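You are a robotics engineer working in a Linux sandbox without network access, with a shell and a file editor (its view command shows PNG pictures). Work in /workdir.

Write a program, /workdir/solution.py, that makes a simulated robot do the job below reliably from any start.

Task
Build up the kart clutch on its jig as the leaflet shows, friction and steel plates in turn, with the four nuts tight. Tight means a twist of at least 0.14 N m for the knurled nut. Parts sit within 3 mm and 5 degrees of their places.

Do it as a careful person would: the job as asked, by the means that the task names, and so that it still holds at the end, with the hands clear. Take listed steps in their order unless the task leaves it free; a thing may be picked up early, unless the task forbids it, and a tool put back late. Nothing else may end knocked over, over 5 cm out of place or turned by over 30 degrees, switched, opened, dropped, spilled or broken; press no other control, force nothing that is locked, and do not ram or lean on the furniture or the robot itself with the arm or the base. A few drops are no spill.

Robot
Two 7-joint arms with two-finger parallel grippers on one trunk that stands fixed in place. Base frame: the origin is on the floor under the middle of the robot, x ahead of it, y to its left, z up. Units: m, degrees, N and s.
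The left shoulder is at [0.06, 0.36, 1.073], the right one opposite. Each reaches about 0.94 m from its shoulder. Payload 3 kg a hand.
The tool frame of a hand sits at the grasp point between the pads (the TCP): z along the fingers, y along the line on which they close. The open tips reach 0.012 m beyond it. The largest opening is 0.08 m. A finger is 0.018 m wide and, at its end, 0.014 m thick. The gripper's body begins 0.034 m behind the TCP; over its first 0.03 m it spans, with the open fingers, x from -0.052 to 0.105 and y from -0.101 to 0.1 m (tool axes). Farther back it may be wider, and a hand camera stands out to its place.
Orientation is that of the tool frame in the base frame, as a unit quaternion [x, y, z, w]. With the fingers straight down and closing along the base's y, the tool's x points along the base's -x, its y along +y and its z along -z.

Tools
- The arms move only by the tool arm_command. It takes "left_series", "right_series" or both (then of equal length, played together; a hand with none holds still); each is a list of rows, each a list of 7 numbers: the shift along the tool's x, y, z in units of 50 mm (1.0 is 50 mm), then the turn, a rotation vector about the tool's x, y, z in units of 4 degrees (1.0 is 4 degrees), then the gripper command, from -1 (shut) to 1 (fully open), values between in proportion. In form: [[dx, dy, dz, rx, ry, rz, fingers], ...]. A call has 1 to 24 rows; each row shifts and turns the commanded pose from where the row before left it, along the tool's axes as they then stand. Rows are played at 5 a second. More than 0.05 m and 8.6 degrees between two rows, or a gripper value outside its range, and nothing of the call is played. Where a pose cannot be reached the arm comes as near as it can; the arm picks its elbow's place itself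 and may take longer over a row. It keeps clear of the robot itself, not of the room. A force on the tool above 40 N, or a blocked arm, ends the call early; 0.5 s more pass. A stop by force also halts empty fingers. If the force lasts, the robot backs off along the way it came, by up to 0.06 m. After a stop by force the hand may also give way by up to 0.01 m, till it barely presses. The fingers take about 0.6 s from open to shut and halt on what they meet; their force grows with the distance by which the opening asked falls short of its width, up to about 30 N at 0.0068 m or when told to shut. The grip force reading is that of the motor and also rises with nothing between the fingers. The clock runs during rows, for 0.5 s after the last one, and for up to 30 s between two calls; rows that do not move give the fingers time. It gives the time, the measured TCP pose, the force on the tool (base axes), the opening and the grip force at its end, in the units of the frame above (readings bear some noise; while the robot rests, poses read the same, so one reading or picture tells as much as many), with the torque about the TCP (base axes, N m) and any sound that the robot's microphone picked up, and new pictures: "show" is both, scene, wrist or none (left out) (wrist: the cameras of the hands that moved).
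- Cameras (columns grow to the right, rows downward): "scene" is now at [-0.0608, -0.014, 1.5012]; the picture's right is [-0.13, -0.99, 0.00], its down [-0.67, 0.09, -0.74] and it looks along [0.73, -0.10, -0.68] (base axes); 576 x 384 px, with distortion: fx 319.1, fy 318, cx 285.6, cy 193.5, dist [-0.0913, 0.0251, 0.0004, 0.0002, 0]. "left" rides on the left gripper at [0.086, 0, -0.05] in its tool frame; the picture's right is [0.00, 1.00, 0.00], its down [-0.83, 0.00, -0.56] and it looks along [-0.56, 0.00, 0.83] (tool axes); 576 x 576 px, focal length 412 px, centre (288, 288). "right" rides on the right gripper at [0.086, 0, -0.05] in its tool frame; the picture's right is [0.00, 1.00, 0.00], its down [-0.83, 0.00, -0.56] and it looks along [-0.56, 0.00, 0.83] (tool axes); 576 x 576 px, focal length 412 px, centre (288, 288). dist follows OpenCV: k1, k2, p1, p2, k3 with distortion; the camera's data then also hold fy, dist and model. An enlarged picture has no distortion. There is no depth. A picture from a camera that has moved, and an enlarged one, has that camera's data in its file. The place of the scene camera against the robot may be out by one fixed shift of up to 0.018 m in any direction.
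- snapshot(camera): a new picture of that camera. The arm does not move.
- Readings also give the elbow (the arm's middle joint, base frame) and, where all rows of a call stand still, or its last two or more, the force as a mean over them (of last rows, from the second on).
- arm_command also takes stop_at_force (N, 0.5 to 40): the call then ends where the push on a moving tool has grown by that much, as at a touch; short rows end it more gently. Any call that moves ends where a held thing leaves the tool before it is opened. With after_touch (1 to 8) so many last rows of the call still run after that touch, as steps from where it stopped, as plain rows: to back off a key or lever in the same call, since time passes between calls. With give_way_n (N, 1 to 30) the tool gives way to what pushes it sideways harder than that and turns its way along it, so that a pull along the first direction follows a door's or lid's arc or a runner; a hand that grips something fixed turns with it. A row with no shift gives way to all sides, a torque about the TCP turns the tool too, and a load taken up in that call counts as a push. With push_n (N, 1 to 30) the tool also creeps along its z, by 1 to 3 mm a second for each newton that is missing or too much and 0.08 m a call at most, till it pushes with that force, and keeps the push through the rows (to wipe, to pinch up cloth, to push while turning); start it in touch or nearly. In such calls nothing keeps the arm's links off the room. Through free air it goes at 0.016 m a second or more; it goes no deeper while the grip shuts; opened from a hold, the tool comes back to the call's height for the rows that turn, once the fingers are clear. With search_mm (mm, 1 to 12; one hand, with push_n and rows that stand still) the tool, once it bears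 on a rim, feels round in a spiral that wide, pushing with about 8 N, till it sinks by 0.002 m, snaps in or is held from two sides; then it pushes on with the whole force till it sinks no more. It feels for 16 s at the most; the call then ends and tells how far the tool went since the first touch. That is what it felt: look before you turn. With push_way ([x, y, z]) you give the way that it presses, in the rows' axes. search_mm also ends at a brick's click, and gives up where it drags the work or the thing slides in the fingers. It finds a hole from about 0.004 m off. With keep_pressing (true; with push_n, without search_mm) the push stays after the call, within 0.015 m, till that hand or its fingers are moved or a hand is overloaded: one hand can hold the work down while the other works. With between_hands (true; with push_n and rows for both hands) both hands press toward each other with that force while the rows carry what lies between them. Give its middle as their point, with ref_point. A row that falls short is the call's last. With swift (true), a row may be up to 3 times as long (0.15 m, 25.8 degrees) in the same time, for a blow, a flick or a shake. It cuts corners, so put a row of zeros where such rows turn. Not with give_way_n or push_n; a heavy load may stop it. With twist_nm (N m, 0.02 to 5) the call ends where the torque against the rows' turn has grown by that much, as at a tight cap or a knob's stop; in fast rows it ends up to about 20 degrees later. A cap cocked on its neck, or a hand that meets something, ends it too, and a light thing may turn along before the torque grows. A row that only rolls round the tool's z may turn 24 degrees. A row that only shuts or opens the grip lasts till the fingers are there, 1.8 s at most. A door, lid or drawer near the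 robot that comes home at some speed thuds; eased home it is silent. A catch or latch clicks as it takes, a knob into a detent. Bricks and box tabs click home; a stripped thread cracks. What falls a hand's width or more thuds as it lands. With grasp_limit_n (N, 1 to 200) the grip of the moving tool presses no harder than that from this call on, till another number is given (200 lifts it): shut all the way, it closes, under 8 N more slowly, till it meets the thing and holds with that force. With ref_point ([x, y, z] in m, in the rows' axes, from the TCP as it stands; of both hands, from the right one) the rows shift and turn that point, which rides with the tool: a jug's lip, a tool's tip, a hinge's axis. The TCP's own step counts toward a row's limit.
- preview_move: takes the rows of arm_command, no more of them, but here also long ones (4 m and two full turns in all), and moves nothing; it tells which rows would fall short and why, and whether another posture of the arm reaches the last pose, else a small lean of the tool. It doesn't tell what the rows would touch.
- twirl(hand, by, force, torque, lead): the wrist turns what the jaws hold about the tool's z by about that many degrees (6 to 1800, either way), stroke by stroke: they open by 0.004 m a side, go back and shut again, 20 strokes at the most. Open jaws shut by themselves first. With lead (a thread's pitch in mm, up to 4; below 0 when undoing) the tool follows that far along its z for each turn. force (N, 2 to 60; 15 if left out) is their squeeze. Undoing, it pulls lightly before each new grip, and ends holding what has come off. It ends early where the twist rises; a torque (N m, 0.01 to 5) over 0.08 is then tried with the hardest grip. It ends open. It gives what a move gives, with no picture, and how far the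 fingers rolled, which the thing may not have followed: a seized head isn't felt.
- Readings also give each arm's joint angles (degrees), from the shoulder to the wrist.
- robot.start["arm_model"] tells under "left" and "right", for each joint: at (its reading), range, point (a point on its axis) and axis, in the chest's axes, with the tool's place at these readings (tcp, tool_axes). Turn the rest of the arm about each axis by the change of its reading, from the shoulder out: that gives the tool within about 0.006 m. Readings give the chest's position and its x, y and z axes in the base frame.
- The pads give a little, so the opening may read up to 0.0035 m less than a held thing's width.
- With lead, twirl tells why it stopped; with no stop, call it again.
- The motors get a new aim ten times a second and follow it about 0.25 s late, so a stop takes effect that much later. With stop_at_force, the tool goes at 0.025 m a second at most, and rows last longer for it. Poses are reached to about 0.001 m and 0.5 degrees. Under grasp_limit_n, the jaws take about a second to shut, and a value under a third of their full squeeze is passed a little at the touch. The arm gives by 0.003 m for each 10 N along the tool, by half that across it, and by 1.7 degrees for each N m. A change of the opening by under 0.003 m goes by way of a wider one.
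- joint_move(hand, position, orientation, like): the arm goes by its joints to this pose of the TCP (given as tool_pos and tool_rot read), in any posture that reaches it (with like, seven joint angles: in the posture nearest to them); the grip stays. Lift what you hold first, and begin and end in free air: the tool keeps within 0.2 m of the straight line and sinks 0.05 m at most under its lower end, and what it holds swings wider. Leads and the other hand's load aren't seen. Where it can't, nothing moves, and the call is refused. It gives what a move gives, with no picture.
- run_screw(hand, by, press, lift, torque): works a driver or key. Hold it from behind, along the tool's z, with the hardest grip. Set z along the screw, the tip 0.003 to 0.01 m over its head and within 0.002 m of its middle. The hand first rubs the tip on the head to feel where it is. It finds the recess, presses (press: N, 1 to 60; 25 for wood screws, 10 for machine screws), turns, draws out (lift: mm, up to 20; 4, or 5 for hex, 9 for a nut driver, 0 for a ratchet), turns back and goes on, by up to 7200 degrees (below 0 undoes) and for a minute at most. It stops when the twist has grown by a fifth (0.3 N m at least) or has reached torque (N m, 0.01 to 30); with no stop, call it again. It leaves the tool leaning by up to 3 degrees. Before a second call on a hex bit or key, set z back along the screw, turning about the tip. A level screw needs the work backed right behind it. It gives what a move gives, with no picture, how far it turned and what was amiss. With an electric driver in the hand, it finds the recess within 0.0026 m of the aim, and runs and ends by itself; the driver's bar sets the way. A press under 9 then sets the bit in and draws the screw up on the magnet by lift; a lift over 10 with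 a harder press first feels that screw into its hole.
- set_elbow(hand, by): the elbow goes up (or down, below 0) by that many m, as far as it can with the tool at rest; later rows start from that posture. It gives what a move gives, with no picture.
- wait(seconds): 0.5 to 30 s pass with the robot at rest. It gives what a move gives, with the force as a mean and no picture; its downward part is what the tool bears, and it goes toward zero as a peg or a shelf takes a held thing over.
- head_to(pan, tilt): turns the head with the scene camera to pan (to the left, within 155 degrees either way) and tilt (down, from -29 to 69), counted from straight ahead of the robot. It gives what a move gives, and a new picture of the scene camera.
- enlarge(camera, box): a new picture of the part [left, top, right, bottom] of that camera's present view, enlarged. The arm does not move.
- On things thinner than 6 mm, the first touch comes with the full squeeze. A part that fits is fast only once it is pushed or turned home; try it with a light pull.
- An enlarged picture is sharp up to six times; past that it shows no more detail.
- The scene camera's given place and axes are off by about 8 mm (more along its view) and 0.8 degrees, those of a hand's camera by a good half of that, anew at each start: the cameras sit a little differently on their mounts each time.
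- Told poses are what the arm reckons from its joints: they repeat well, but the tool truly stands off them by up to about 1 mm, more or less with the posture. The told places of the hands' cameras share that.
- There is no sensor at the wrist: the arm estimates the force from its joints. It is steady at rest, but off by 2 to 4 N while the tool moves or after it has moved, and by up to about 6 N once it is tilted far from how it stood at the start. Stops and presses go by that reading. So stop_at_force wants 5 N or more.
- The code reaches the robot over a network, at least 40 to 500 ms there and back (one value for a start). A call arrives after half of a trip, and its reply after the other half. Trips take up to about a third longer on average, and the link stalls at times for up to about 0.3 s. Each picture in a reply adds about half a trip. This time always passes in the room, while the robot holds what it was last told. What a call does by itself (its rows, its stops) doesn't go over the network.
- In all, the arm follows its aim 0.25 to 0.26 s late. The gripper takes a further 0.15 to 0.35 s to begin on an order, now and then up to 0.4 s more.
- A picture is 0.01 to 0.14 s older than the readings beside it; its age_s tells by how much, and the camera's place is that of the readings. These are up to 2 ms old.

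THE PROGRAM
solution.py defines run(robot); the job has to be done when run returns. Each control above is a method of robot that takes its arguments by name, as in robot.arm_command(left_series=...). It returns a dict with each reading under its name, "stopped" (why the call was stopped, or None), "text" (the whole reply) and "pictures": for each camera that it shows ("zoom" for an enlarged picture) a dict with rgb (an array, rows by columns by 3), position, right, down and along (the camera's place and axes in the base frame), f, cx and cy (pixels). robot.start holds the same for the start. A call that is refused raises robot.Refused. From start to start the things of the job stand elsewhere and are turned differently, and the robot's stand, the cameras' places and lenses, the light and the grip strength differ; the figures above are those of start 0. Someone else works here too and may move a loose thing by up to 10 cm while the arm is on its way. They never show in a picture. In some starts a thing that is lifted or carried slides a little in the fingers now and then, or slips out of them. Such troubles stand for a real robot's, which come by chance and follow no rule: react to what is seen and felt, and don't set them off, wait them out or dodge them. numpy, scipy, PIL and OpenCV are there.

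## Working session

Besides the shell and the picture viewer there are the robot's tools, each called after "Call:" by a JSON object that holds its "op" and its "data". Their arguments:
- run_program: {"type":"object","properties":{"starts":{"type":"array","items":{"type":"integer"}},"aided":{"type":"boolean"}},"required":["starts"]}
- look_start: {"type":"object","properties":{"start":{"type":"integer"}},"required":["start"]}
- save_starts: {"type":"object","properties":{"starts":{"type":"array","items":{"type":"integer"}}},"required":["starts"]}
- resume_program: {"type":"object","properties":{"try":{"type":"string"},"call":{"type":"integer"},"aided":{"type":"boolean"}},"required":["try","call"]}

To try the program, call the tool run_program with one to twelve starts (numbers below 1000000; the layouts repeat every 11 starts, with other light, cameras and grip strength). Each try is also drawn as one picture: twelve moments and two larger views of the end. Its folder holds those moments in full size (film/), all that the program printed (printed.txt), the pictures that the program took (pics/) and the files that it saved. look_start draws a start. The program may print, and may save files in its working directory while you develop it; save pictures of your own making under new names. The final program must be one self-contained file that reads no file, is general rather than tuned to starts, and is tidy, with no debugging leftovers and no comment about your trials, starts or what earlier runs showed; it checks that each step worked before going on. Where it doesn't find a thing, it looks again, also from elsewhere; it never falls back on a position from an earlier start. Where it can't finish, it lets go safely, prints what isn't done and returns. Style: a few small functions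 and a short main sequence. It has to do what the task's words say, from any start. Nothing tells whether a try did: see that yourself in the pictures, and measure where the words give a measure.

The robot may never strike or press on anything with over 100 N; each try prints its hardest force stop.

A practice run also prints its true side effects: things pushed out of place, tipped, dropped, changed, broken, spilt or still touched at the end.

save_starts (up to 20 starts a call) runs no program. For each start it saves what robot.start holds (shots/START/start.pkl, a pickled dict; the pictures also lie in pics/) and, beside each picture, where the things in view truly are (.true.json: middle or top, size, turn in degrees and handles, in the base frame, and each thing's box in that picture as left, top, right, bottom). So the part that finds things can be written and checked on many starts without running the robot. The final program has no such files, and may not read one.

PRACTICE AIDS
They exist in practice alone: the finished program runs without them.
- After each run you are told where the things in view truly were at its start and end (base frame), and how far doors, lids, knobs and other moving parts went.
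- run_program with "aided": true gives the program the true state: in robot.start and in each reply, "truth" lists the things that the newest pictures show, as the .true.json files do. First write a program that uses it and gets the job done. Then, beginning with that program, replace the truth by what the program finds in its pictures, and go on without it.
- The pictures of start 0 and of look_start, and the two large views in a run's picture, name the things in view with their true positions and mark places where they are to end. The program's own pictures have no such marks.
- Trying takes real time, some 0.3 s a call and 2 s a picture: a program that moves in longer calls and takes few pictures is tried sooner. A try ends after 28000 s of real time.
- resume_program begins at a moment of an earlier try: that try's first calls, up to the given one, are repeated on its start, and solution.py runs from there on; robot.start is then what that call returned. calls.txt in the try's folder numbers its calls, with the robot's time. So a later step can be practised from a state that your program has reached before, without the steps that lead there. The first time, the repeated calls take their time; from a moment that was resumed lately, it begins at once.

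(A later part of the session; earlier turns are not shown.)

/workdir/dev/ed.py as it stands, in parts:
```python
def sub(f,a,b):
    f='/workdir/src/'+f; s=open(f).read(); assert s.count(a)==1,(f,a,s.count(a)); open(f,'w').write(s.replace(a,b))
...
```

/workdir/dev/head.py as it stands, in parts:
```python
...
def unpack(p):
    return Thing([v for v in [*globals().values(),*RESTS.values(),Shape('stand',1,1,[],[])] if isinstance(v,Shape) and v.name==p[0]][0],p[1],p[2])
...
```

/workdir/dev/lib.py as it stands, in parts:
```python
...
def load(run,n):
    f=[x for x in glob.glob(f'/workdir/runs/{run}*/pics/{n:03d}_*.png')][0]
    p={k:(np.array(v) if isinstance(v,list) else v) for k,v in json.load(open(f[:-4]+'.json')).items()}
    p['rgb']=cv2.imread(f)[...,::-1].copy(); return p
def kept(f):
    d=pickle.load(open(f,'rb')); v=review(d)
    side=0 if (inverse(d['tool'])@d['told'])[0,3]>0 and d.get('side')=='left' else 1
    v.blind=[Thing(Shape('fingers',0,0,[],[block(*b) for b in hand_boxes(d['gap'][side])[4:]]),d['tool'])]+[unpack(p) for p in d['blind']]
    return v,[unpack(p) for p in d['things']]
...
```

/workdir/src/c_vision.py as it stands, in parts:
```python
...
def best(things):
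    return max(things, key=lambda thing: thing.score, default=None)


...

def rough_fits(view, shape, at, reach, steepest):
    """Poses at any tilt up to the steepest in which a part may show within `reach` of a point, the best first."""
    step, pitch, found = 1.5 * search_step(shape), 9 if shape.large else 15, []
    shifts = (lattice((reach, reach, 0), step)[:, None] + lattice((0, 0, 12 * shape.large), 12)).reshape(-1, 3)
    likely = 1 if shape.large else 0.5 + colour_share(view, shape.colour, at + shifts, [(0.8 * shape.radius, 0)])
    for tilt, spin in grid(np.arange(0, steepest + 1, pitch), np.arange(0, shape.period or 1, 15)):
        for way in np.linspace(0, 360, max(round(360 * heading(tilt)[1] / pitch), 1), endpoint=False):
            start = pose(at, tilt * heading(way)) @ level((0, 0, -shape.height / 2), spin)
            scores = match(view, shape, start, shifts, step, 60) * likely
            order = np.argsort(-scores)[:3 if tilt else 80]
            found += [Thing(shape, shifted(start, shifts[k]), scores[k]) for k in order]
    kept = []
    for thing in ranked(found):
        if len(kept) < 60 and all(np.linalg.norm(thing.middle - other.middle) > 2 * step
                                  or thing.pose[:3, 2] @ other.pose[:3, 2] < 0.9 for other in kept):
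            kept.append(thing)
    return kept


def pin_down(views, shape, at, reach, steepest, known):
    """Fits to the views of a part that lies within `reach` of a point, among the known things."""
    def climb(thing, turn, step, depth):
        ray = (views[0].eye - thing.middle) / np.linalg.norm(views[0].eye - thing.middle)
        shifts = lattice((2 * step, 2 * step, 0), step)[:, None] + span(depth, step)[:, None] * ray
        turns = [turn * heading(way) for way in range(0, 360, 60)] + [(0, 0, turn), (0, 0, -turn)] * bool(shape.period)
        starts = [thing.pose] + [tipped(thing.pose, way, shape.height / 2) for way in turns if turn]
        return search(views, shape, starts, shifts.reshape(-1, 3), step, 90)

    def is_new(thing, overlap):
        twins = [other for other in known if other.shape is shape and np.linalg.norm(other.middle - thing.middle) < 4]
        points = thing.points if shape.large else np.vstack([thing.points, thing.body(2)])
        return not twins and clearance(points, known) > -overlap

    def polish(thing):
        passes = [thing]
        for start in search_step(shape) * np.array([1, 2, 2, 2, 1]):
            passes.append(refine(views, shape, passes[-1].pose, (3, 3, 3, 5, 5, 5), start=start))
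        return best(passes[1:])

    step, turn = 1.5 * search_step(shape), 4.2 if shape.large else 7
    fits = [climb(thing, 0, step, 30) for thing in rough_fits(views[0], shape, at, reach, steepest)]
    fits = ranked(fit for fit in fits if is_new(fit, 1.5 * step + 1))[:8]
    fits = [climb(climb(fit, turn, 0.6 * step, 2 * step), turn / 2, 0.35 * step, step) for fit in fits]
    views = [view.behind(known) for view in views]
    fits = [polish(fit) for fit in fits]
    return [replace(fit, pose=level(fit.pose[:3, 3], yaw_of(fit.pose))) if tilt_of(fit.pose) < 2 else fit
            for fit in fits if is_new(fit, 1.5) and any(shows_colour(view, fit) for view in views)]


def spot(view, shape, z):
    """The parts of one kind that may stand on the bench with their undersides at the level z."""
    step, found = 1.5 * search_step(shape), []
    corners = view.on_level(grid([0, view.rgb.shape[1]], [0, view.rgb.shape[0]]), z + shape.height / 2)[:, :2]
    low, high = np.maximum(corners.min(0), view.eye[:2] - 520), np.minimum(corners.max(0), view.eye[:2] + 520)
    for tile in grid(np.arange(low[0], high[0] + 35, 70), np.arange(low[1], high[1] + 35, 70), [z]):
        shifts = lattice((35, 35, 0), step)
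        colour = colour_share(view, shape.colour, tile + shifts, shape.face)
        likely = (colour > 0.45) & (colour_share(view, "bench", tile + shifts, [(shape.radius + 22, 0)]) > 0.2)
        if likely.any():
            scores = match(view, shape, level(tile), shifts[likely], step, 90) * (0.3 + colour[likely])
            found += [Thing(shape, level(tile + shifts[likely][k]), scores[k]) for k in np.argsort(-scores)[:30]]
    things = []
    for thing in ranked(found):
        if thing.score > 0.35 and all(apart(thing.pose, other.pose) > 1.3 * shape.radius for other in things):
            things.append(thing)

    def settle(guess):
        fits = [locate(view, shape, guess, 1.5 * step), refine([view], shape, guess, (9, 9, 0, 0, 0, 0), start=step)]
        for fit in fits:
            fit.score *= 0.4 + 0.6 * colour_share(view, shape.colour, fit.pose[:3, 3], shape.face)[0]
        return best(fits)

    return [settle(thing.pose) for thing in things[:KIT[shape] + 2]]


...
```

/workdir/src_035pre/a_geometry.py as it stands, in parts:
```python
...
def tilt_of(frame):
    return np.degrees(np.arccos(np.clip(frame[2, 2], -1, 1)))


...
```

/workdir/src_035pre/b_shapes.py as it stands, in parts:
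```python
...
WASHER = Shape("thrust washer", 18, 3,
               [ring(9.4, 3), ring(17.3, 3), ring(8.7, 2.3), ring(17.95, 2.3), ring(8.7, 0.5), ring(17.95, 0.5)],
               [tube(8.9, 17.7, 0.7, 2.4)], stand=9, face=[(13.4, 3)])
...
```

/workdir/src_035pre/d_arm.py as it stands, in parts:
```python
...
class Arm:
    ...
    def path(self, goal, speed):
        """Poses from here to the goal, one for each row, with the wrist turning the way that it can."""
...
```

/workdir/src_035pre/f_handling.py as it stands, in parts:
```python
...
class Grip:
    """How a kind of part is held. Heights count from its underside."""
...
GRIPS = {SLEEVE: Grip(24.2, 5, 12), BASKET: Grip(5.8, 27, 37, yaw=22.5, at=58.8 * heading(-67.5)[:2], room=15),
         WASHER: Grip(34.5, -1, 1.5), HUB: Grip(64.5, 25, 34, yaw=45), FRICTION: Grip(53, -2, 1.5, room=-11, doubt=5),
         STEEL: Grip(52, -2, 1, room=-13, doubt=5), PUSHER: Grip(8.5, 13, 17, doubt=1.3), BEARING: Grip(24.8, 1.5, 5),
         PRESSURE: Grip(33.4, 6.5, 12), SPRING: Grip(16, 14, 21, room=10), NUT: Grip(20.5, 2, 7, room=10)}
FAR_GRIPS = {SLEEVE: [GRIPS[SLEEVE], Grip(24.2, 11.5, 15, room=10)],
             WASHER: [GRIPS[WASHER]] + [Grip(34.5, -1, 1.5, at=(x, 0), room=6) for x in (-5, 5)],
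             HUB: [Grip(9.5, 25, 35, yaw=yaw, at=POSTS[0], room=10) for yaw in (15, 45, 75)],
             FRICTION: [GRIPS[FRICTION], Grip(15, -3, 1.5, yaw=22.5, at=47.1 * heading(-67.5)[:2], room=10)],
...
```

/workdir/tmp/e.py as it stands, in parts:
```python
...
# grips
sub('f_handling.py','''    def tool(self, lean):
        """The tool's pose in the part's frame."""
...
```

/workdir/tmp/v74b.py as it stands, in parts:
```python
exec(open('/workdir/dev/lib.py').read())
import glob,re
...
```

```bash
cd /workdir && cat > dev/reg.py <<'E'
exec(open('/workdir/dev/lib.py').read())
s=open('/workdir/src_034/c_vision.py').read()
old=s[s.index('def rough_fits'):s.index('def spot')].replace('rough_fits','old_rough').replace('pin_down','old_pin')
exec(old)
seen=set(); cases=[]
for f in sorted(glob.glob('/workdir/runs/03[24]_start*/k*.pkl')):
    if os.path.getsize(f)<1000: continue
    run=f.split('/')[-2]; c=f.split('/')[-1][:5]
    if (run,c) in seen: continue
    seen.add((run,c))
    d=pickle.load(open(f,'rb'))
    if 'reach' not in d or not d['truth'] or 'known' not in d: continue
    shape=unpack((d['shape'],0,0)).shape
    if shape.large: continue
    T=d['truth']['things'] if isinstance(d['truth'],dict) else d['truth']
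    known=[unpack(p) for p in d['known']]
    T=[x for x in T if x['name']==shape.name and np.abs(np.array(x['centre'][:2])*1000-d['at'][:2]).max()<d['reach']+3 and not any(k.shape is shape and np.linalg.norm(k.middle-np.array(x['centre'])*1000)<5 for k in known)]
    if not T: continue
    x=T[0]; key=(run,shape.name,tuple(np.round(np.array(x['centre'])*200)))
    if key in seen: continue
    seen.add(key)
    cases.append((run,c,shape,x,int(c[1:])))
late=[c for c in cases if c[4]>100]; early=[c for c in cases if c[4]<=100]
cases=late+early[::4]
part=int(sys.argv[1])
if part==0: print(len(late),len(early))
for run,c,shape,x,n in cases[part::2]:
    fs=sorted(glob.glob(f'/workdir/runs/{run}/{c}_*.pkl')); ds=[pickle.load(open(f,'rb')) for f in fs]; d=next(d for d in ds if 'reach' in d)
    views=[kept(f)[0] for f,e in zip(fs,ds) if 'reach' in e]; known=[unpack(p) for p in d['known']]
    r=[]
    for fn in (old_pin,pin_down):
        found=[]
        for st in (0,shape.steepest) if x['tilt']>5 else (0,):
            if not any(t.score>.6 for t in found): found+=[t for t in fn(views,shape,np.array(d['at']),d['reach'],st,known) if st or tilt_of(t.pose)<5]
        b=best(found); r.append((round(float(b.score),2),round(float(np.linalg.norm(b.middle-np.array(x['centre'])*1000)),1)) if b else None)
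    ok=[bool(q and q[0]>.42 and q[1]<3) for q in r]
    print(run[-7:],c,shape.name[-6:],d['reach'],x['tilt'],*r,'' if ok[0]==ok[1] else ('BETTER' if ok[1] else 'WORSE'),flush=True)
E
(timeout 400 python3 dev/reg.py 0 > tmp/r0.txt 2>&1 &); timeout 400 python3 dev/reg.py 1 > tmp/r1.txt 2>&1; sleep 3; cat tmp/r0.txt tmp/r1.txt
```

```text
93 43
start47 k0191 washer 20 20 (0.6, 0.9) (0.6, 0.9) 
start47 k0589 spring 20 0 (0.66, 1.6) (0.66, 1.6) 
start48 k0373 pusher 16 51 (0.55, 1.6) (0.57, 1.6) 
start49 k0157 washer 60 87 (0.34, 9.9) (0.38, 12.6) 
start50 k0449 spring 20 0 (0.65, 0.7) (0.65, 0.7) 
start50 k0518 spring 20 0 (0.66, 0.6) (0.66, 0.6) 
start51 k0496 pusher 20 0 (0.68, 1.0) (0.68, 1.0) 
start51 k0599 spring 20 0 (0.76, 1.3) (0.76, 1.3) 
start51 k0683 spring 25 90 (0.71, 0.9) (0.72, 0.9) 
start51 k0771 spring 25 180 (0.77, 1.1) (0.77, 1.1) 
start52 k0434 pusher 60 54 (0.47, 2.9) (0.47, 2.9) 
start52 k0595 spring 20 90 (0.6, 2.5) (0.6, 2.5) 
start53 k0133 sleeve 16 0 (0.71, 1.2) (0.71, 1.2) 
start54 k0102 sleeve 20 0 (0.75, 1.2) (0.75, 1.2) 
start55 k0105 sleeve 25 90 (0.65, 1.6) (0.65, 1.6) 
start55 k0414 pusher 20 0 (0.63, 1.4) (0.63, 1.4) 
start55 k0551 spring 20 0 (0.72, 1.5) (0.72, 1.4) 
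start55 k0620 spring 20 0 (0.73, 1.4) (0.73, 1.2) 
start47 k0504 spring 20 90 (0.6, 1.4) (0.59, 1.4) 
start47 k0676 spring 25 180 (0.65, 1.2) (0.65, 1.2) 
start49 k0103 earing 20 0 (0.86, 0.8) (0.86, 0.8) 
start50 k0142 washer 20 0 (0.63, 1.2) (0.63, 1.2) 
start50 k0476 spring 20 0 (0.68, 0.7) (0.68, 0.7) 
start51 k0119 sleeve 16 0 (0.74, 1.0) (0.74, 1.0) 
start51 k0591 spring 20 0 (0.77, 1.3) (0.77, 1.3) 
start51 k0619 spring 16 90 (0.71, 1.0) (0.72, 1.4) 
start51 k0711 spring 20 90 (0.74, 0.9) (0.74, 0.8) 
start52 k0126 sleeve 20 0 (0.66, 2.3) (0.66, 2.3) 
start52 k0451 pusher 25 52 (0.54, 2.7) (0.54, 2.7) 
start53 k0129 spring 20 0 (0.71, 0.8) (0.71, 0.8) 
start53 k0352 pusher 20 0 (0.61, 1.4) (0.61, 1.4) 
start54 k0157 washer 20 0 (0.8, 1.4) (0.8, 1.4) 
start55 k0125 sleeve 25 0 (0.69, 1.4) (0.69, 1.4) 
start55 k0539 spring 20 0 (0.73, 0.7) (0.73, 0.7) 
start55 k0563 spring 16 90 (0.69, 1.4) (0.69, 1.4) 
start55 k0681 spring 20 0 (0.75, 0.8) (0.75, 0.8) 
start55 k0895 spring 20 90 (0.71, 1.1) (0.71, 1.1) 
```

```bash
cd /workdir && python3 - <<'E'
exec(open('dev/ed.py').read())
sub('f_handling.py','''             WASHER: [GRIPS[WASHER]] + [Grip(34.5, -1, 1.5, at=(x, 0), room=6) for x in (-5, 5)],
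''','')
E
cat dev/t_steps.py; cat dev/mk2.py; grep -n "" runs/034_start68/log.txt | awk -F'[][ ]' '$2>=285 && $2<=345' | cut -c1-170 | head -30; sed -n 305,316p runs/034_start68/calls.txt | cut -c1-150
```

```text
def run(robot):
    bench,param=resume(robot)
    try:
        for step in STEPS[len(bench.built):int(param)]:
            build_in(bench, step)
            checkpoint(bench, str(len(bench.built)))
        print('steps done')
    except (Setback, Missing) as trouble:
        print('Stopped',trouble)
# usage: mk2.py tail.py run:ck[:call[:param]] ...   builds solution.py with several checkpoints, chosen by the clock
import sys,glob,base64,pickle,py_compile,os
src=''.join(open(f).read() for f in sorted(glob.glob('/workdir/src/*.py'))+['/workdir/dev/head.py',sys.argv[1]])
states=[]
for a in sys.argv[2:]:
    run,ck,*rest=a.split(':'); raw=open(f'/workdir/runs/{run}/ck_{ck}.pkl','rb').read()
    call=int(rest[0]) if rest and rest[0] else pickle.loads(raw)['calls']
    clock=[float(l.split()[1]) for l in open(f'/workdir/runs/{run}/calls.txt') if l.split()[0]==str(call)][0]
    states.append((clock,call,rest[1] if len(rest)>1 else '',base64.b64encode(raw).decode())); print(run,'call',call,'clock',clock)
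src+=f'\nSTATES={states!r}\n'+'''
def resume(robot):
    global STATE
    clock,call,param,STATE=min(STATES,key=lambda s:abs(s[0]-robot.start['clock']))
    robot=Counted(robot); b,_=restore(robot,Bench); CALLS[0]=call; TRUTH[0]=robot.start.get('truth')
    return b,param
'''
open('/workdir/solution.py','w').write(src); py_compile.compile('/workdir/solution.py',doraise=True)
102:[285 669s w1434] PICK friction plate right lean 4 merit 18.08 yaws -8 -1 tilt 0.0  53
103:[288 675s w1441] hover friction plate [651.41  33.36 751.  ] yaw -7.6 tilt 0.0 q 0.71 [-0.38 -1.35  0.  ] T[652, 34, 752, 755] y-98.0 t0
104:[291 685s w1449] shut 54.0 0.0 [ 0.23 -0.35  0.3 ] [0.5 0.9 0.8]
105:[294 689s w1455] in hand friction plate [ 832.53 -170.17  851.74] yaw -0.7 tilt 0.5 q 0.65 [ 0.27  0.65 -0.06] [-0.43  0.16  0.  ] T[834, -170, 853, 857] y-91.0 t0
106:[296 694s w1460] lowered [0.9  0.06 0.04] [-0.7  0.8 -1. ]
107:[300 698s w1467] seat friction plate [ 833.2  -170.72  791.46] yaw -0.1 tilt 0.0 q 0.67 [ 0.14 -0.26 -0.04] [0.67, 0.69] True T[835, -171, 792, 796] y-90.0 t0
108:[300 698s w1469]   again clutch basket [ 833.01 -170.6   761.04] yaw -0.8 tilt 0.1 q 0.64 [-0.06 -0.15  0.  ]
109:[300 698s w1470]   again clutch hub [ 833.85 -170.41  781.65] yaw 0.1 tilt 0.2 q 0.64 [-0.22 -0.19 -0.01]
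110:[300 698s w1470] CK 7
111:[300 698s w1470] PICK steel plate right lean 4 merit 18.14 yaws 7 0 tilt 0.0  52
112:[304 705s w1478] hover steel plate [ 678.96 -514.74  751.  ] yaw 51.9 tilt 0.0 q 0.75 [ 0.24  0.88 -0.  ] T[680, -515, 752, 754] y-83.0 t0
113:[307 714s w1488] shut 52.9 0.0 [-0.39 -0.08 -0.6 ] [0.4 0.3 0.4]
114:[309 719s w1494] TEXT arm_command es: [[1.0, 0.0001, 0.0], [-0.0001, 1.0, 0.0], [0.0, 0.0, 1.0]] | head pan, tilt: [-10.4, 44.7] | heard: thud
115:[309 719s w1494] DROP steel plate 0.57 [ 793.23 -261.04  852.3 ]
116:[311 721s w1496] SETBACK it was dropped for a test
117:[318 731s w1508] seat steel plate [ 833.04 -170.82  793.1 ] yaw 4.0 tilt 0.4 q 0.52 [-0.81 -0.4  -1.6 ] [0.38, 0.52] False T[835, -171, 790, 792] y-90.0 t0
118:[322 736s w1515] seat steel plate [ 833.17 -171.34  792.62] yaw -0.9 tilt 0.7 q 0.53 [-0.68 -0.92 -2.08] [0.3, 0.53] False T[835, -171, 790, 792] y-90.0 t0
119:[333 783s w1744] examined steel plate [ 753.74 -346.82  739.05] yaw 4.7 tilt 0.0 q 0.73 [  8.87   5.94 -11.95] T[755, -346, 740, 742] y-85.0 t0 2 8
120:[333 783s w1744] survey 20 [('ed nut', 595, -158, 0.83), (' plate', 858, 17, 0.65), ('ed nut', 601, -253, 0.77), ('ed nut', 633, -95, 0.74), ('ed nut', 617, -213, 0.7
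121:[333 783s w1744] PICK steel plate right lean 4 merit 14.39 yaws 5 0 tilt 0.0  52
122:[336 800s w1758] hover steel plate [ 753.49 -346.18  739.05] yaw 4.8 tilt 0.0 q 0.78 [-0.25  0.65 -0.  ] T[755, -346, 740, 742] y-85.0 t0
123:[337 803s w1760] line up [ 0.38 -0.67  0.15]
124:[341 807s w1764] SETBACK the right arm was stopped in row 1 (right hand): the force on the tool passed its limit at 40 N (the readings are from after the stop); the c
305 707.3 s arm_command
306 708.7 s arm_command
307 714.3 s arm_command
308 716.1 s arm_command
309 718.6 s arm_command
310 719.4 s arm_command
311 720.8 s arm_command
312 721.8 s arm_command
313 722.6 s arm_command
314 725.5 s arm_command
315 726.6 s joint_move
316 729.8 s arm_command
```

```bash
cd /workdir && python3 dev/mk2.py dev/t_steps.py 034_start68:7:311:8
```

```text
034_start68 call 311 clock 720.8
```

Call:
{"op": "resume_program", "data": {"try": "034_start68", "call": 311, "aided": true}}

```text
start 68: the program ran to its end; ended at 848 s after 59 calls; force stops 0; side effects: none; picture: runs/035_start68/film.png
truly, at the start (base frame, m): bronze sleeve middle [0.731, -0.071, 0.749], turned -73.0 degrees; clutch basket middle [0.852, -0.343, 0.763], turned -108.0 degrees; thrust washer middle [0.72, -0.24, 0.75], turned -90.0 degrees; clutch hub middle [0.913, -0.535, 0.77], turned -54.0 degrees; friction plate middle [0.652, 0.036, 0.754], turned -96.0 degrees; steel plate middle [0.661, -0.356, 0.753], turned -83.0 degrees; friction plate middle [0.669, 0.196, 0.754], turned -96.0 degrees; steel plate middle [0.68, -0.515, 0.753], turned -83.0 degrees; friction plate middle [0.839, 0.177, 0.754], turned -83.0 degrees; pusher middle [0.713, -0.123, 0.758], turned -90.0 degrees; release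 bearing middle [0.709, -0.176, 0.744], turned -81.0 degrees; pressure plate middle [0.859, 0.018, 0.76], turned -83.0 degrees; clutch spring middle [0.672, -0.08, 0.754], turned -95.0 degrees; clutch spring middle [0.746, -0.015, 0.754], turned -94.0 degrees; clutch spring middle [0.657, -0.187, 0.754], turned -82.0 degrees; clutch spring middle [0.749, -0.173, 0.754], turned -80.0 degrees
truly, at the end (base frame, m): bronze sleeve middle [0.835, -0.17, 0.771], turned -89.0 degrees; clutch basket middle [0.834, -0.17, 0.785], turned -90.0 degrees; clutch hub middle [0.835, -0.17, 0.813], turned -90.0 degrees; friction plate middle [0.834, -0.171, 0.788], turned -90.0 degrees; steel plate middle [0.835, -0.17, 0.791], turned -90.0 degrees; friction plate middle [0.835, -0.17, 0.794], turned -90.0 degrees; steel plate middle [0.835, -0.17, 0.797], turned -90.0 degrees; friction plate middle [0.839, 0.177, 0.754], turned -83.0 degrees; release bearing middle [0.709, -0.176, 0.744], turned -81.0 degrees; pressure plate middle [0.859, 0.018, 0.76], turned -83.0 degrees; clutch spring middle [0.672, -0.08, 0.754], turned -95.0 degrees; clutch spring middle [0.746, -0.015, 0.754], turned -94.0 degrees; clutch spring middle [0.655, -0.251, 0.754], turned -80.0 degrees; knurled nut middle [0.634, -0.094, 0.745], turned -89.0 degrees; knurled nut middle [0.596, -0.156, 0.745], turned -86.0 degrees; knurled nut middle [0.618, -0.212, 0.745], turned -96.0 degrees
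Looking again, as the steel plate is not where it was.
steps done
```

```bash
cd /workdir && cut -c1-200 runs/035_start68/log.txt
```

```text
[311 0s w653] PICK steel plate right lean 4 merit 18.14 yaws 7 0 tilt 0.0  52
[314 725s w658] hover steel plate [ 667.82 -519.06  751.  ] yaw 57.7 tilt 0.0 q 0.23 [-10.9   -3.44  -0.  ] T[755, -346, 740, 742] y-85.0 t0
[314 725s w658] SETBACK the steel plate is not where it was
[321 736s w667] seat steel plate [ 833.04 -170.71  792.77] yaw -3.7 tilt 0.3 q 0.51 [-0.82 -0.3  -1.93] [0.33, 0.51] False T[835, -171, 790, 792] y-90.0 t0
[325 741s w672] seat steel plate [ 833.12 -171.23  792.91] yaw -0.9 tilt 0.3 q 0.47 [-0.74 -0.82 -1.79] [0.29, 0.47] False T[835, -171, 790, 792] y-90.0 t0
[336 782s w741] examined steel plate [ 753.99 -346.77  738.85] yaw 4.7 tilt 0.0 q 0.73 [  9.12   4.87 -12.15] T[755, -346, 740, 742] y-85.0 t0 2 8
[336 782s w741] survey 20 [('ed nut', 595, -158, 0.83), (' plate', 858, 17, 0.65), ('ed nut', 601, -253, 0.77), ('ed nut', 633, -95, 0.74), ('ed nut', 617, -213, 0.73), ('spring', 670, -81, 0.7), ('sp
[336 782s w743] PICK steel plate right lean 0 merit -5.57 yaws -18 -16 tilt 0.0  18
[339 797s w756] hover steel plate [ 753.48 -346.33  739.  ] yaw 4.8 tilt 0.0 q 0.80 [-0.51  0.43 -0.  ] T[755, -346, 740, 742] y-85.0 t0
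[342 802s w761] shut 17.1 40.1 [-0.25 -0.37  2.8 ] [ 0.2 -1.1  0.7]
[345 806s w768] in hand steel plate [ 660.02 -357.5   852.54] yaw -39.2 tilt 0.4 q 0.52 [0.07 0.07 0.26] [-0.02  0.2  -0.07] T[662, -358, 853, 856] y-84.0 t0
[346 811s w775] line up [ 0.8   0.01 -0.48]
[349 815s w780] lowered [0.1  0.11 0.22] [ 0.2 -0.4  1.7]
[352 819s w785] PICK steel plate right lean 4 merit 18.27 yaws 6 0 tilt 0.0  52
[356 824s w791] hover steel plate [ 659.42 -358.72  751.  ] yaw -38.6 tilt 0.0 q 0.75 [-0.31 -1.49 -0.  ] T[661, -359, 752, 754] y-84.0 t0
[359 833s w802] shut 53.0 0.0 [-0.56 -0.1  -0.1 ] [0.1 0.2 0.6]
[362 838s w809] in hand steel plate [ 833.81 -169.45  850.35] yaw 0.0 tilt 0.6 q 0.62 [ 0.02  0.33 -0.45] [-0.25  0.08 -0.52] T[835, -169, 851, 854] y-90.0 t0
[363 840s w812] line up [0.62 0.36 0.06]
[366 844s w818] lowered [-0.18  0.16 -0.64] [-1.1  0.3  0.6]
[370 848s w826] seat steel plate [ 833.62 -170.7   794.44] yaw -0.3 tilt 0.4 q 0.76 [-0.24 -0.29 -0.26] [0.76, 0.75] True T[835, -170, 796, 798] y-90.0 t0
[370 848s w826]   again clutch basket [ 833.22 -170.73  761.07] yaw -0.8 tilt 0.2 q 0.68 [ 0.22 -0.13  0.03]
[370 848s w826]   again clutch hub [ 834.13 -170.41  781.64] yaw -0.1 tilt 0.2 q 0.65 [ 0.28 -0.   -0.01]
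[370 848s w826] CK 8
```

```bash
cd /workdir && python3 dev/final.py && awk 'length>120' solution.py | wc -l; wc -l solution.py; grep -nE "note\(|keep\(|checkpoint|truth|Counted|pickle|open\(" solution.py | head; python3 -m pyflakes solution.py 2>&1 | head; rm -rf src_036; cp -r src src_036; cp solution.py tmp/solution_036.py
```

```text
unused {'_', '__init__', 'run'}
undefined set()
1658 lines; longest 120 over 120: 0
0
1658 solution.py
python3.13: No module named pyflakes
```

Call:
{"op": "run_program", "data": {"starts": [77,78,79,80,81,82,83,84,85,86]}}

```text
start 77: the program ran to its end; ended at 1192 s after 602 calls; force stops 0; side effects: none; picture: runs/036_start77/film.png
truly, at the start (base frame, m): bronze sleeve middle [0.738, -0.082, 0.749], turned -93.0 degrees; clutch basket middle [0.856, -0.331, 0.763], turned -112.0 degrees; thrust washer middle [0.723, -0.242, 0.75], turned -93.0 degrees; clutch hub middle [0.95, -0.494, 0.77], turned -79.0 degrees; friction plate middle [0.658, 0.036, 0.754], turned -95.0 degrees; steel plate middle [0.688, -0.361, 0.753], turned -80.0 degrees; friction plate middle [0.672, 0.195, 0.754], turned -95.0 degrees; steel plate middle [0.715, -0.519, 0.753], turned -80.0 degrees; friction plate middle [0.83, 0.15, 0.754], turned -78.0 degrees; pusher middle [0.724, -0.129, 0.758], turned -91.0 degrees; release bearing middle [0.717, -0.178, 0.744], turned -101.0 degrees; pressure plate middle [0.862, -0.006, 0.76], turned -78.0 degrees; clutch spring middle [0.667, -0.059, 0.754], turned -96.0 degrees; clutch spring middle [0.68, -0.131, 0.754], turned -96.0 degrees; clutch spring middle [0.655, -0.198, 0.754], turned -80.0 degrees; clutch spring middle [0.656, -0.252, 0.754], turned -100.0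 degrees
truly, at the end (base frame, m): bronze sleeve middle [0.835, -0.17, 0.771], turned -170.0 degrees; clutch basket middle [0.836, -0.17, 0.785], turned -93.0 degrees; clutch hub middle [0.835, -0.17, 0.813], turned -2.0 degrees; friction plate middle [0.836, -0.17, 0.789], turned -93.0 degrees; friction plate middle [0.836, -0.17, 0.794], turned -93.0 degrees; steel plate middle [0.835, -0.17, 0.797], turned -93.0 degrees; friction plate middle [0.836, -0.17, 0.799], turned -93.0 degrees; pusher middle [0.835, -0.17, 0.803], turned -108.0 degrees; release bearing middle [0.835, -0.17, 0.809], turned -149.0 degrees; pressure plate middle [0.835, -0.17, 0.809], turned 179.0 degrees; clutch spring middle [0.853, -0.189, 0.82], turned -78.0 degrees; clutch spring middle [0.815, -0.189, 0.82], turned -147.0 degrees; clutch spring middle [0.854, -0.151, 0.82], turned -54.0 degrees; clutch spring middle [0.816, -0.151, 0.82], turned -83.0 degrees; knurled nut middle [0.815, -0.189, 0.839], turned -121.0 degrees; knurled nut middle [0.854, -0.19, 0.839], turned -124.0 degrees
The clutch is built up and its four nuts are tight.

start 78: the program ran to its end; ended at 1223 s after 592 calls; force stops 0; side effects: none; picture: runs/036_start78/film.png
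truly, at the start (base frame, m): bronze sleeve middle [0.756, -0.087, 0.749], turned -73.0 degrees; clutch basket middle [0.87, -0.35, 0.763], turned -84.0 degrees; thrust washer middle [0.732, -0.291, 0.75], turned -90.0 degrees; clutch hub middle [0.865, -0.579, 0.77], turned -93.0 degrees; friction plate middle [0.689, 0.057, 0.754], turned -77.0 degrees; steel plate middle [0.683, -0.403, 0.753], turned -82.0 degrees; friction plate middle [0.654, 0.213, 0.754], turned -77.0 degrees; steel plate middle [0.706, -0.562, 0.753], turned -82.0 degrees; friction plate middle [0.845, 0.188, 0.754], turned -88.0 degrees; pusher middle [0.723, -0.135, 0.758], turned -90.0 degrees; release bearing middle [0.743, -0.225, 0.744], turned -67.0 degrees; pressure plate middle [0.851, 0.028, 0.76], turned -88.0 degrees; clutch spring middle [0.724, -0.042, 0.754], turned -66.0 degrees; clutch spring middle [0.67, -0.117, 0.754], turned -107.0 degrees; clutch spring middle [0.71, -0.086, 0.754], turned -81.0 degrees; clutch spring middle [0.651, -0.158, 0.754], turned -99.0 degrees
truly, at the end (base frame, m): clutch basket middle [0.835, -0.17, 0.785], turned -50.0 degrees; clutch hub middle [0.835, -0.17, 0.813], turned -3.0 degrees; friction plate middle [0.835, -0.17, 0.789], turned -95.0 degrees; friction plate middle [0.835, -0.17, 0.794], turned -96.0 degrees; friction plate middle [0.835, -0.17, 0.799], turned -95.0 degrees; pusher middle [0.834, -0.17, 0.803], turned -109.0 degrees; release bearing middle [0.835, -0.17, 0.809], turned -86.0 degrees; pressure plate middle [0.835, -0.17, 0.809], turned -93.0 degrees; clutch spring middle [0.854, -0.19, 0.82], turned -52.0 degrees; clutch spring middle [0.816, -0.151, 0.82], turned -92.0 degrees; clutch spring middle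 [0.814, -0.189, 0.82], turned -130.0 degrees; clutch spring middle [0.855, -0.152, 0.82], turned -74.0 degrees; knurled nut middle [0.817, -0.15, 0.839], turned -111.0 degrees; knurled nut middle [0.855, -0.152, 0.839], turned -122.0 degrees; knurled nut middle [0.814, -0.189, 0.839], turned -121.0 degrees; knurled nut middle [0.853, -0.191, 0.839], turned -95.0 degrees
The clutch is built up and its four nuts are tight.

start 79: the program ran to its end; ended at 1229 s after 621 calls; force stops 0; side effects: none; picture: runs/036_start79/film.png
truly, at the start (base frame, m): bronze sleeve middle [0.731, -0.071, 0.749], turned -73.0 degrees; clutch basket middle [0.852, -0.343, 0.763], turned -108.0 degrees; thrust washer middle [0.72, -0.24, 0.75], turned -90.0 degrees; clutch hub middle [0.913, -0.535, 0.77], turned -54.0 degrees; friction plate middle [0.652, 0.036, 0.754], turned -96.0 degrees; steel plate middle [0.661, -0.356, 0.753], turned -83.0 degrees; friction plate middle [0.669, 0.196, 0.754], turned -96.0 degrees; steel plate middle [0.68, -0.515, 0.753], turned -83.0 degrees; friction plate middle [0.839, 0.177, 0.754], turned -83.0 degrees; pusher middle [0.713, -0.123, 0.758], turned -90.0 degrees; release bearing middle [0.709, -0.176, 0.744], turned -81.0 degrees; pressure plate middle [0.859, 0.018, 0.76], turned -83.0 degrees; clutch spring middle [0.672, -0.08, 0.754], turned -95.0 degrees; clutch spring middle [0.746, -0.015, 0.754], turned -94.0 degrees; clutch spring middle [0.657, -0.187, 0.754], turned -82.0 degrees; clutch spring middle [0.749, -0.173, 0.754], turned -80.0 degrees
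truly, at the end (base frame, m): clutch basket middle [0.835, -0.17, 0.785], turned -93.0 degrees; clutch hub middle [0.835, -0.17, 0.813], turned -92.0 degrees; friction plate middle [0.836, -0.17, 0.789], turned -93.0 degrees; friction plate middle [0.835, -0.169, 0.794], turned -93.0 degrees; friction plate middle [0.836, -0.169, 0.799], turned -93.0 degrees; pusher middle [0.835, -0.17, 0.803], turned -108.0 degrees; release bearing middle [0.835, -0.17, 0.809], turned -128.0 degrees; pressure plate middle [0.834, -0.17, 0.809], turned -92.0 degrees; clutch spring middle [0.814, -0.188, 0.82], turned -84.0 degrees; clutch spring middle [0.854, -0.189, 0.82], turned -79.0 degrees; clutch spring middle [0.855, -0.152, 0.82], turned -64.0 degrees; clutch spring middle [0.817, -0.151, 0.82], turned -65.0 degrees; knurled nut middle [0.816, -0.15, 0.839], turned -113.0 degrees; knurled nut middle [0.855, -0.152, 0.839], turned -126.0 degrees; knurled nut middle [0.854, -0.19, 0.839], turned -110.0 degrees; knurled nut middle [0.815, -0.189, 0.839], turned -152.0 degrees
The clutch is built up and its four nuts are tight.

start 80: the program ran to its end; ended at 1366 s after 591 calls; force stops 0; side effects: none; picture: runs/036_start80/film.png
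truly, at the start (base frame, m): bronze sleeve middle [0.862, -0.079, 0.749], turned -98.0 degrees; clutch basket middle [0.856, -0.327, 0.763], turned -121.0 degrees; thrust washer middle [0.723, -0.244, 0.75], turned -79.0 degrees; clutch hub middle [0.86, -0.58, 0.77], turned -75.0 degrees; friction plate middle [0.679, 0.044, 0.754], turned -81.0 degrees; steel plate middle [0.647, -0.386, 0.753], turned -87.0 degrees; friction plate middle [0.653, 0.202, 0.754], turned -81.0 degrees; steel plate middle [0.655, -0.545, 0.753], turned -87.0 degrees; friction plate middle [0.82, 0.239, 0.754], turned -82.0 degrees; pusher middle [0.718, -0.107, 0.758], turned -86.0 degrees; release bearing middle [0.788, -0.074, 0.744], turned -59.0 degrees; pressure plate middle [0.843, 0.08, 0.76], turned -82.0 degrees; clutch spring middle [0.717, -0.173, 0.754], turned -101.0 degrees; clutch spring middle [0.665, -0.127, 0.754], turned -75.0 degrees; clutch spring middle [0.655, -0.216, 0.754], turned -81.0 degrees; clutch spring middle [0.678, -0.168, 0.754], turned -109.0 degrees
truly, at the end (base frame, m): bronze sleeve middle [0.835, -0.17, 0.771], turned -100.0 degrees; clutch basket middle [0.835, -0.17, 0.785], turned -93.0 degrees; clutch hub middle [0.835, -0.17, 0.813], turned -2.0 degrees; friction plate middle [0.835, -0.17, 0.789], turned -93.0 degrees; friction plate middle [0.835, -0.17, 0.794], turned -93.0 degrees; friction plate middle [0.835, -0.17, 0.799], turned -93.0 degrees; pusher middle [0.835, -0.171, 0.803], turned -103.0 degrees; release bearing middle [0.835, -0.171, 0.809], turned -105.0 degrees; pressure plate middle [0.835, -0.17, 0.809], turned -92.0 degrees; clutch spring middle [0.854, -0.151, 0.82], turned -76.0 degrees; clutch spring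 middle [0.815, -0.189, 0.82], turned -48.0 degrees; clutch spring middle [0.854, -0.19, 0.82], turned -52.0 degrees; clutch spring middle [0.816, -0.151, 0.82], turned -100.0 degrees; knurled nut middle [0.855, -0.152, 0.839], turned -143.0 degrees; knurled nut middle [0.816, -0.15, 0.839], turned -132.0 degrees; knurled nut middle [0.854, -0.191, 0.839], turned -100.0 degrees
The clutch is built up and its four nuts are tight.

start 81: the program ran to its end; ended at 1619 s after 694 calls; force stops 0; side effects: none; picture: runs/036_start81/film.png
truly, at the start (base frame, m): bronze sleeve middle [0.727, -0.073, 0.749], turned -102.0 degrees; clutch basket middle [0.847, -0.317, 0.763], turned -107.0 degrees; thrust washer middle [0.72, -0.24, 0.75], turned -90.0 degrees; clutch hub middle [0.832, -0.515, 0.77], turned -59.0 degrees; friction plate middle [0.722, 0.057, 0.754], turned -81.0 degrees; steel plate middle [0.664, -0.374, 0.753], turned -87.0 degrees; friction plate middle [0.697, 0.215, 0.754], turned -81.0 degrees; steel plate middle [0.671, -0.534, 0.753], turned -87.0 degrees; friction plate middle [0.881, 0.205, 0.754], turned -91.0 degrees; pusher middle [0.735, -0.133, 0.758], turned -86.0 degrees; release bearing middle [0.713, -0.185, 0.744], turned -92.0 degrees; pressure plate middle [0.879, 0.045, 0.76], turned -91.0 degrees; clutch spring middle [0.677, -0.08, 0.754], turned -81.0 degrees; clutch spring middle [0.671, -0.152, 0.754], turned -67.0 degrees; clutch spring middle [0.651, -0.19, 0.754], turned -80.0 degrees; clutch spring middle [0.658, -0.253, 0.754], turned -82.0 degrees
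truly, at the end (base frame, m): bronze sleeve middle [0.835, -0.17, 0.771], turned -123.0 degrees; clutch basket middle [0.835, -0.169, 0.785], turned -94.0 degrees; clutch hub middle [0.835, -0.17, 0.813], turned -3.0 degrees; friction plate middle [0.835, -0.169, 0.789], turned -94.0 degrees; friction plate middle [0.835, -0.169, 0.794], turned -94.0 degrees; friction plate middle [0.835, -0.169, 0.799], turned -139.0 degrees; pusher middle [0.835, -0.17, 0.803], turned -104.0 degrees; release bearing middle [0.835, -0.17, 0.809], turned -170.0 degrees; pressure plate middle [0.835, -0.17, 0.809], turned -3.0 degrees; clutch spring middle [0.815, -0.188, 0.82], turned -69.0 degrees; clutch spring middle [0.853, -0.19, 0.82], turned -38.0 degrees; clutch spring middle [0.854, -0.152, 0.82], turned -53.0 degrees; clutch spring middle [0.816, -0.15, 0.82], turned -71.0 degrees; knurled nut middle [0.853, -0.191, 0.839], turned -125.0 degrees; knurled nut middle [0.855, -0.152, 0.839], turned -139.0 degrees; knurled nut middle [0.815, -0.189, 0.839], turned -151.0 degrees
Looking again, as the fingers missed the friction plate.
Looking again, as the fingers missed the friction plate.
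The clutch is built up and its four nuts are tight.

start 82: the program ran to its end; ended at 3768 s after 2088 calls; force stops 0; side effects: none; picture: runs/036_start82/film.png
truly, at the start (base frame, m): bronze sleeve middle [0.708, -0.049, 0.749], turned -74.0 degrees; clutch basket middle [0.856, -0.36, 0.763], turned -64.0 degrees; thrust washer middle [0.727, -0.249, 0.75], turned -98.0 degrees; clutch hub middle [0.817, -0.551, 0.77], turned -112.0 degrees; friction plate middle [0.677, 0.073, 0.754], turned -92.0 degrees; steel plate middle [0.639, -0.39, 0.753], turned -90.0 degrees; friction plate middle [0.683, 0.233, 0.754], turned -92.0 degrees; steel plate middle [0.639, -0.55, 0.753], turned -90.0 degrees; friction plate middle [0.833, 0.134, 0.754], turned -80.0 degrees; pusher middle [0.716, -0.12, 0.758], turned -76.0 degrees; release bearing middle [0.739, -0.185, 0.744], turned -94.0 degrees; pressure plate middle [0.862, -0.023, 0.76], turned -80.0 degrees; clutch spring middle [0.652, -0.032, 0.754], turned -96.0 degrees; clutch spring middle [0.662, -0.12, 0.754], turned -91.0 degrees; clutch spring middle [0.752, -0.074, 0.754], turned -88.0 degrees; clutch spring middle [0.725, -0.372, 0.754], turned -116.0 degrees
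truly, at the end (base frame, m): bronze sleeve middle [0.835, -0.171, 0.771], turned -76.0 degrees; clutch basket middle [0.835, -0.171, 0.785], turned -48.0 degrees; clutch hub middle [0.835, -0.17, 0.813], turned -93.0 degrees; friction plate middle [0.834, -0.171, 0.789], turned -93.0 degrees; friction plate middle [0.834, -0.171, 0.794], turned -93.0 degrees; friction plate middle [0.835, -0.17, 0.799], turned -93.0 degrees; pusher middle [0.835, -0.17, 0.803], turned -94.0 degrees; release bearing middle [0.835, -0.17, 0.809], turned -112.0 degrees; pressure plate middle [0.835, -0.17, 0.809], turned -93.0 degrees; clutch spring middle [0.853, -0.19, 0.82], turned -67.0 degrees; clutch spring middle [0.818, -0.15, 0.82], turned -108.0 degrees; clutch spring middle [0.815, -0.188, 0.82], turned -48.0 degrees; clutch spring middle [0.855, -0.151, 0.82], turned -91.0 degrees; knurled nut middle [0.596, -0.024, 0.745], turned -104.0 degrees; knurled nut middle [0.68, -0.186, 0.745], turned -63.0 degrees; knurled nut middle [0.855, -0.152, 0.839], turned -176.0 degrees
Looking again, as a nut does not get tight.
Looking again, as a nut does not get tight.
Looking again, as a nut does not get tight.
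Looking again, as a nut does not get tight.
Looking again, as a nut does not get tight.
Looking again, as a nut does not get tight.
Looking again, as a nut does not get tight.
Looking again, as a nut does not get tight.
Stopped, as the knurled nut could not be built in. Not done: knurled nut, knurled nut, knurled nut, knurled nut

start 83: the program ran to its end; ended at 1364 s after 626 calls; force stops 1, the hardest at 40 N; side effects: none; picture: runs/036_start83/film.png
truly, at the start (base frame, m): bronze sleeve middle [0.749, -0.043, 0.749], turned -124.0 degrees; clutch basket middle [0.864, -0.356, 0.763], turned -72.0 degrees; thrust washer middle [0.735, -0.31, 0.75], turned -95.0 degrees; clutch hub middle [0.839, -0.536, 0.77], turned -98.0 degrees; friction plate middle [0.644, 0.044, 0.754], turned -94.0 degrees; steel plate middle [0.637, -0.357, 0.753], turned -89.0 degrees; friction plate middle [0.655, 0.204, 0.754], turned -94.0 degrees; steel plate middle [0.64, -0.517, 0.753], turned -89.0 degrees; friction plate middle [0.843, 0.177, 0.754], turned -90.0 degrees; pusher middle [0.725, -0.129, 0.758], turned -87.0 degrees; release bearing middle [0.728, -0.238, 0.744], turned -103.0 degrees; pressure plate middle [0.842, 0.017, 0.76], turned -90.0 degrees; clutch spring middle [0.681, -0.087, 0.754], turned -85.0 degrees; clutch spring middle [0.68, -0.133, 0.754], turned -58.0 degrees; clutch spring middle [0.781, -0.091, 0.754], turned -74.0 degrees; clutch spring middle [0.675, -0.247, 0.754], turned -113.0 degrees
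truly, at the end (base frame, m): bronze sleeve middle [0.835, -0.17, 0.771], turned -139.0 degrees; clutch basket middle [0.835, -0.169, 0.785], turned -47.0 degrees; clutch hub middle [0.835, -0.17, 0.813], turned -2.0 degrees; friction plate middle [0.835, -0.169, 0.789], turned -93.0 degrees; friction plate middle [0.835, -0.169, 0.794], turned -92.0 degrees; friction plate middle [0.835, -0.169, 0.799], turned -92.0 degrees; pusher middle [0.835, -0.17, 0.803], turned -106.0 degrees; release bearing middle [0.835, -0.17, 0.809], turned -121.0 degrees; pressure plate middle [0.835, -0.169, 0.809], turned -92.0 degrees; clutch spring middle [0.815, -0.188, 0.82], turned -73.0 degrees; clutch spring middle [0.816, -0.15, 0.82], turned -32.0 degrees; clutch spring middle [0.854, -0.151, 0.82], turned -48.0 degrees; clutch spring middle [0.854, -0.189, 0.82], turned -82.0 degrees; knurled nut middle [0.816, -0.15, 0.839], turned -101.0 degrees; knurled nut middle [0.815, -0.189, 0.839], turned -172.0 degrees; knurled nut middle [0.855, -0.151, 0.839], turned -131.0 degrees
Looking again, as the fingers missed the knurled nut.
The clutch is built up and its four nuts are tight.

start 84: the program ran to its end; ended at 1186 s after 596 calls; force stops 1, the hardest at 40 N; side effects: none; picture: runs/036_start84/film.png
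truly, at the start (base frame, m): bronze sleeve middle [0.747, -0.079, 0.749], turned -84.0 degrees; clutch basket middle [0.889, -0.363, 0.763], turned -103.0 degrees; thrust washer middle [0.72, -0.292, 0.75], turned -113.0 degrees; clutch hub middle [0.878, -0.526, 0.77], turned -112.0 degrees; friction plate middle [0.656, 0.051, 0.754], turned -95.0 degrees; steel plate middle [0.66, -0.415, 0.753], turned -67.0 degrees; friction plate middle [0.669, 0.211, 0.754], turned -95.0 degrees; steel plate middle [0.722, -0.563, 0.753], turned -67.0 degrees; friction plate middle [0.827, 0.142, 0.754], turned -84.0 degrees; pusher middle [0.724, -0.141, 0.758], turned -94.0 degrees; release bearing middle [0.747, -0.194, 0.744], turned -57.0 degrees; pressure plate middle [0.844, -0.017, 0.76], turned -84.0 degrees; clutch spring middle [0.679, -0.07, 0.754], turned -75.0 degrees; clutch spring middle [0.675, -0.13, 0.754], turned -70.0 degrees; clutch spring middle [0.663, -0.2, 0.754], turned -89.0 degrees; clutch spring middle [0.667, -0.271, 0.754], turned -109.0 degrees
truly, at the end (base frame, m): bronze sleeve middle [0.835, -0.17, 0.771], turned -68.0 degrees; clutch basket middle [0.834, -0.17, 0.785], turned -48.0 degrees; clutch hub middle [0.835, -0.17, 0.813], turned 178.0 degrees; friction plate middle [0.834, -0.17, 0.789], turned -93.0 degrees; friction plate middle [0.834, -0.169, 0.794], turned -93.0 degrees; friction plate middle [0.835, -0.17, 0.799], turned -93.0 degrees; pusher middle [0.835, -0.171, 0.803], turned -111.0 degrees; release bearing middle [0.835, -0.17, 0.809], turned -60.0 degrees; pressure plate middle [0.834, -0.17, 0.809], turned -93.0 degrees; clutch spring middle [0.854, -0.19, 0.82], turned -62.0 degrees; clutch spring middle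 [0.816, -0.151, 0.82], turned -49.0 degrees; clutch spring middle [0.855, -0.152, 0.82], turned -64.0 degrees; clutch spring middle [0.815, -0.188, 0.82], turned -83.0 degrees; knurled nut middle [0.855, -0.152, 0.839], turned -125.0 degrees; knurled nut middle [0.816, -0.15, 0.839], turned -100.0 degrees; knurled nut middle [0.854, -0.191, 0.839], turned -114.0 degrees
The clutch is built up and its four nuts are tight.

start 85: the program ran to its end; ended at 1111 s after 560 calls; force stops 0; side effects: none; picture: runs/036_start85/film.png
truly, at the start (base frame, m): bronze sleeve middle [0.722, -0.087, 0.749], turned -82.0 degrees; clutch basket middle [0.835, -0.337, 0.763], turned -108.0 degrees; thrust washer middle [0.718, -0.25, 0.75], turned -95.0 degrees; clutch hub middle [0.832, -0.507, 0.77], turned -64.0 degrees; friction plate middle [0.665, 0.014, 0.754], turned -87.0 degrees; steel plate middle [0.677, -0.424, 0.753], turned -90.0 degrees; friction plate middle [0.657, 0.174, 0.754], turned -87.0 degrees; steel plate middle [0.676, -0.584, 0.753], turned -90.0 degrees; friction plate middle [0.828, 0.167, 0.754], turned -92.0 degrees; pusher middle [0.735, -0.135, 0.758], turned -85.0 degrees; release bearing middle [0.709, -0.183, 0.744], turned -87.0 degrees; pressure plate middle [0.822, 0.007, 0.76], turned -92.0 degrees; clutch spring middle [0.672, -0.107, 0.754], turned -93.0 degrees; clutch spring middle [0.661, -0.15, 0.754], turned -90.0 degrees; clutch spring middle [0.671, -0.208, 0.754], turned -94.0 degrees; clutch spring middle [0.7, -0.308, 0.754], turned -104.0 degrees
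truly, at the end (base frame, m): bronze sleeve middle [0.835, -0.17, 0.771], turned -142.0 degrees; clutch basket middle [0.835, -0.17, 0.785], turned -93.0 degrees; clutch hub middle [0.835, -0.17, 0.813], turned -2.0 degrees; friction plate middle [0.835, -0.171, 0.789], turned -93.0 degrees; friction plate middle [0.835, -0.17, 0.794], turned -93.0 degrees; friction plate middle [0.835, -0.17, 0.799], turned -93.0 degrees; pusher middle [0.834, -0.171, 0.803], turned -103.0 degrees; release bearing middle [0.834, -0.171, 0.809], turned -105.0 degrees; pressure plate middle [0.835, -0.17, 0.809], turned -93.0 degrees; clutch spring middle [0.815, -0.189, 0.82], turned -65.0 degrees; clutch spring middle [0.854, -0.19, 0.82], turned -65.0 degrees; clutch spring middle [0.856, -0.151, 0.82], turned -63.0 degrees; clutch spring middle [0.816, -0.151, 0.82], turned -78.0 degrees; knurled nut middle [0.815, -0.189, 0.839], turned -150.0 degrees; knurled nut middle [0.816, -0.15, 0.839], turned -95.0 degrees; knurled nut middle [0.854, -0.191, 0.839], turned -93.0 degrees
The clutch is built up and its four nuts are tight.

start 86: the program ran to its end; ended at 1158 s after 570 calls; force stops 0; side effects: none; picture: runs/036_start86/film.png
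truly, at the start (base frame, m): bronze sleeve middle [0.755, -0.089, 0.749], turned -96.0 degrees; clutch basket middle [0.811, -0.394, 0.763], turned -86.0 degrees; thrust washer middle [0.724, -0.258, 0.75], turned -87.0 degrees; clutch hub middle [0.819, -0.534, 0.77], turned -91.0 degrees; friction plate middle [0.67, 0.019, 0.754], turned -88.0 degrees; steel plate middle [0.651, -0.384, 0.753], turned -93.0 degrees; friction plate middle [0.665, 0.179, 0.754], turned -88.0 degrees; steel plate middle [0.643, -0.544, 0.753], turned -93.0 degrees; friction plate middle [0.826, 0.167, 0.754], turned -78.0 degrees; pusher middle [0.725, -0.142, 0.758], turned -90.0 degrees; release bearing middle [0.751, -0.192, 0.744], turned -92.0 degrees; pressure plate middle [0.861, 0.011, 0.76], turned -78.0 degrees; clutch spring middle [0.653, -0.101, 0.754], turned -113.0 degrees; clutch spring middle [0.792, -0.267, 0.754], turned -100.0 degrees; clutch spring middle [0.671, -0.167, 0.754], turned -110.0 degrees; clutch spring middle [0.652, -0.27, 0.754], turned -82.0 degrees
truly, at the end (base frame, m): bronze sleeve middle [0.835, -0.17, 0.771], turned -35.0 degrees; clutch basket middle [0.836, -0.169, 0.785], turned -93.0 degrees; clutch hub middle [0.835, -0.17, 0.813], turned -2.0 degrees; friction plate middle [0.836, -0.169, 0.789], turned -93.0 degrees; friction plate middle [0.835, -0.17, 0.794], turned -93.0 degrees; friction plate middle [0.835, -0.169, 0.799], turned -93.0 degrees; pusher middle [0.835, -0.169, 0.803], turned -107.0 degrees; release bearing middle [0.835, -0.169, 0.809], turned -95.0 degrees; pressure plate middle [0.835, -0.17, 0.809], turned -93.0 degrees; clutch spring middle [0.816, -0.151, 0.82], turned -111.0 degrees; clutch spring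 middle [0.815, -0.189, 0.82], turned -89.0 degrees; clutch spring middle [0.855, -0.152, 0.82], turned -83.0 degrees; clutch spring middle [0.853, -0.189, 0.82], turned -57.0 degrees; knurled nut middle [0.815, -0.189, 0.839], turned 141.0 degrees; knurled nut middle [0.854, -0.19, 0.839], turned -109.0 degrees; knurled nut middle [0.816, -0.15, 0.839], turned -46.0 degrees
The clutch is built up and its four nuts are tight.
```

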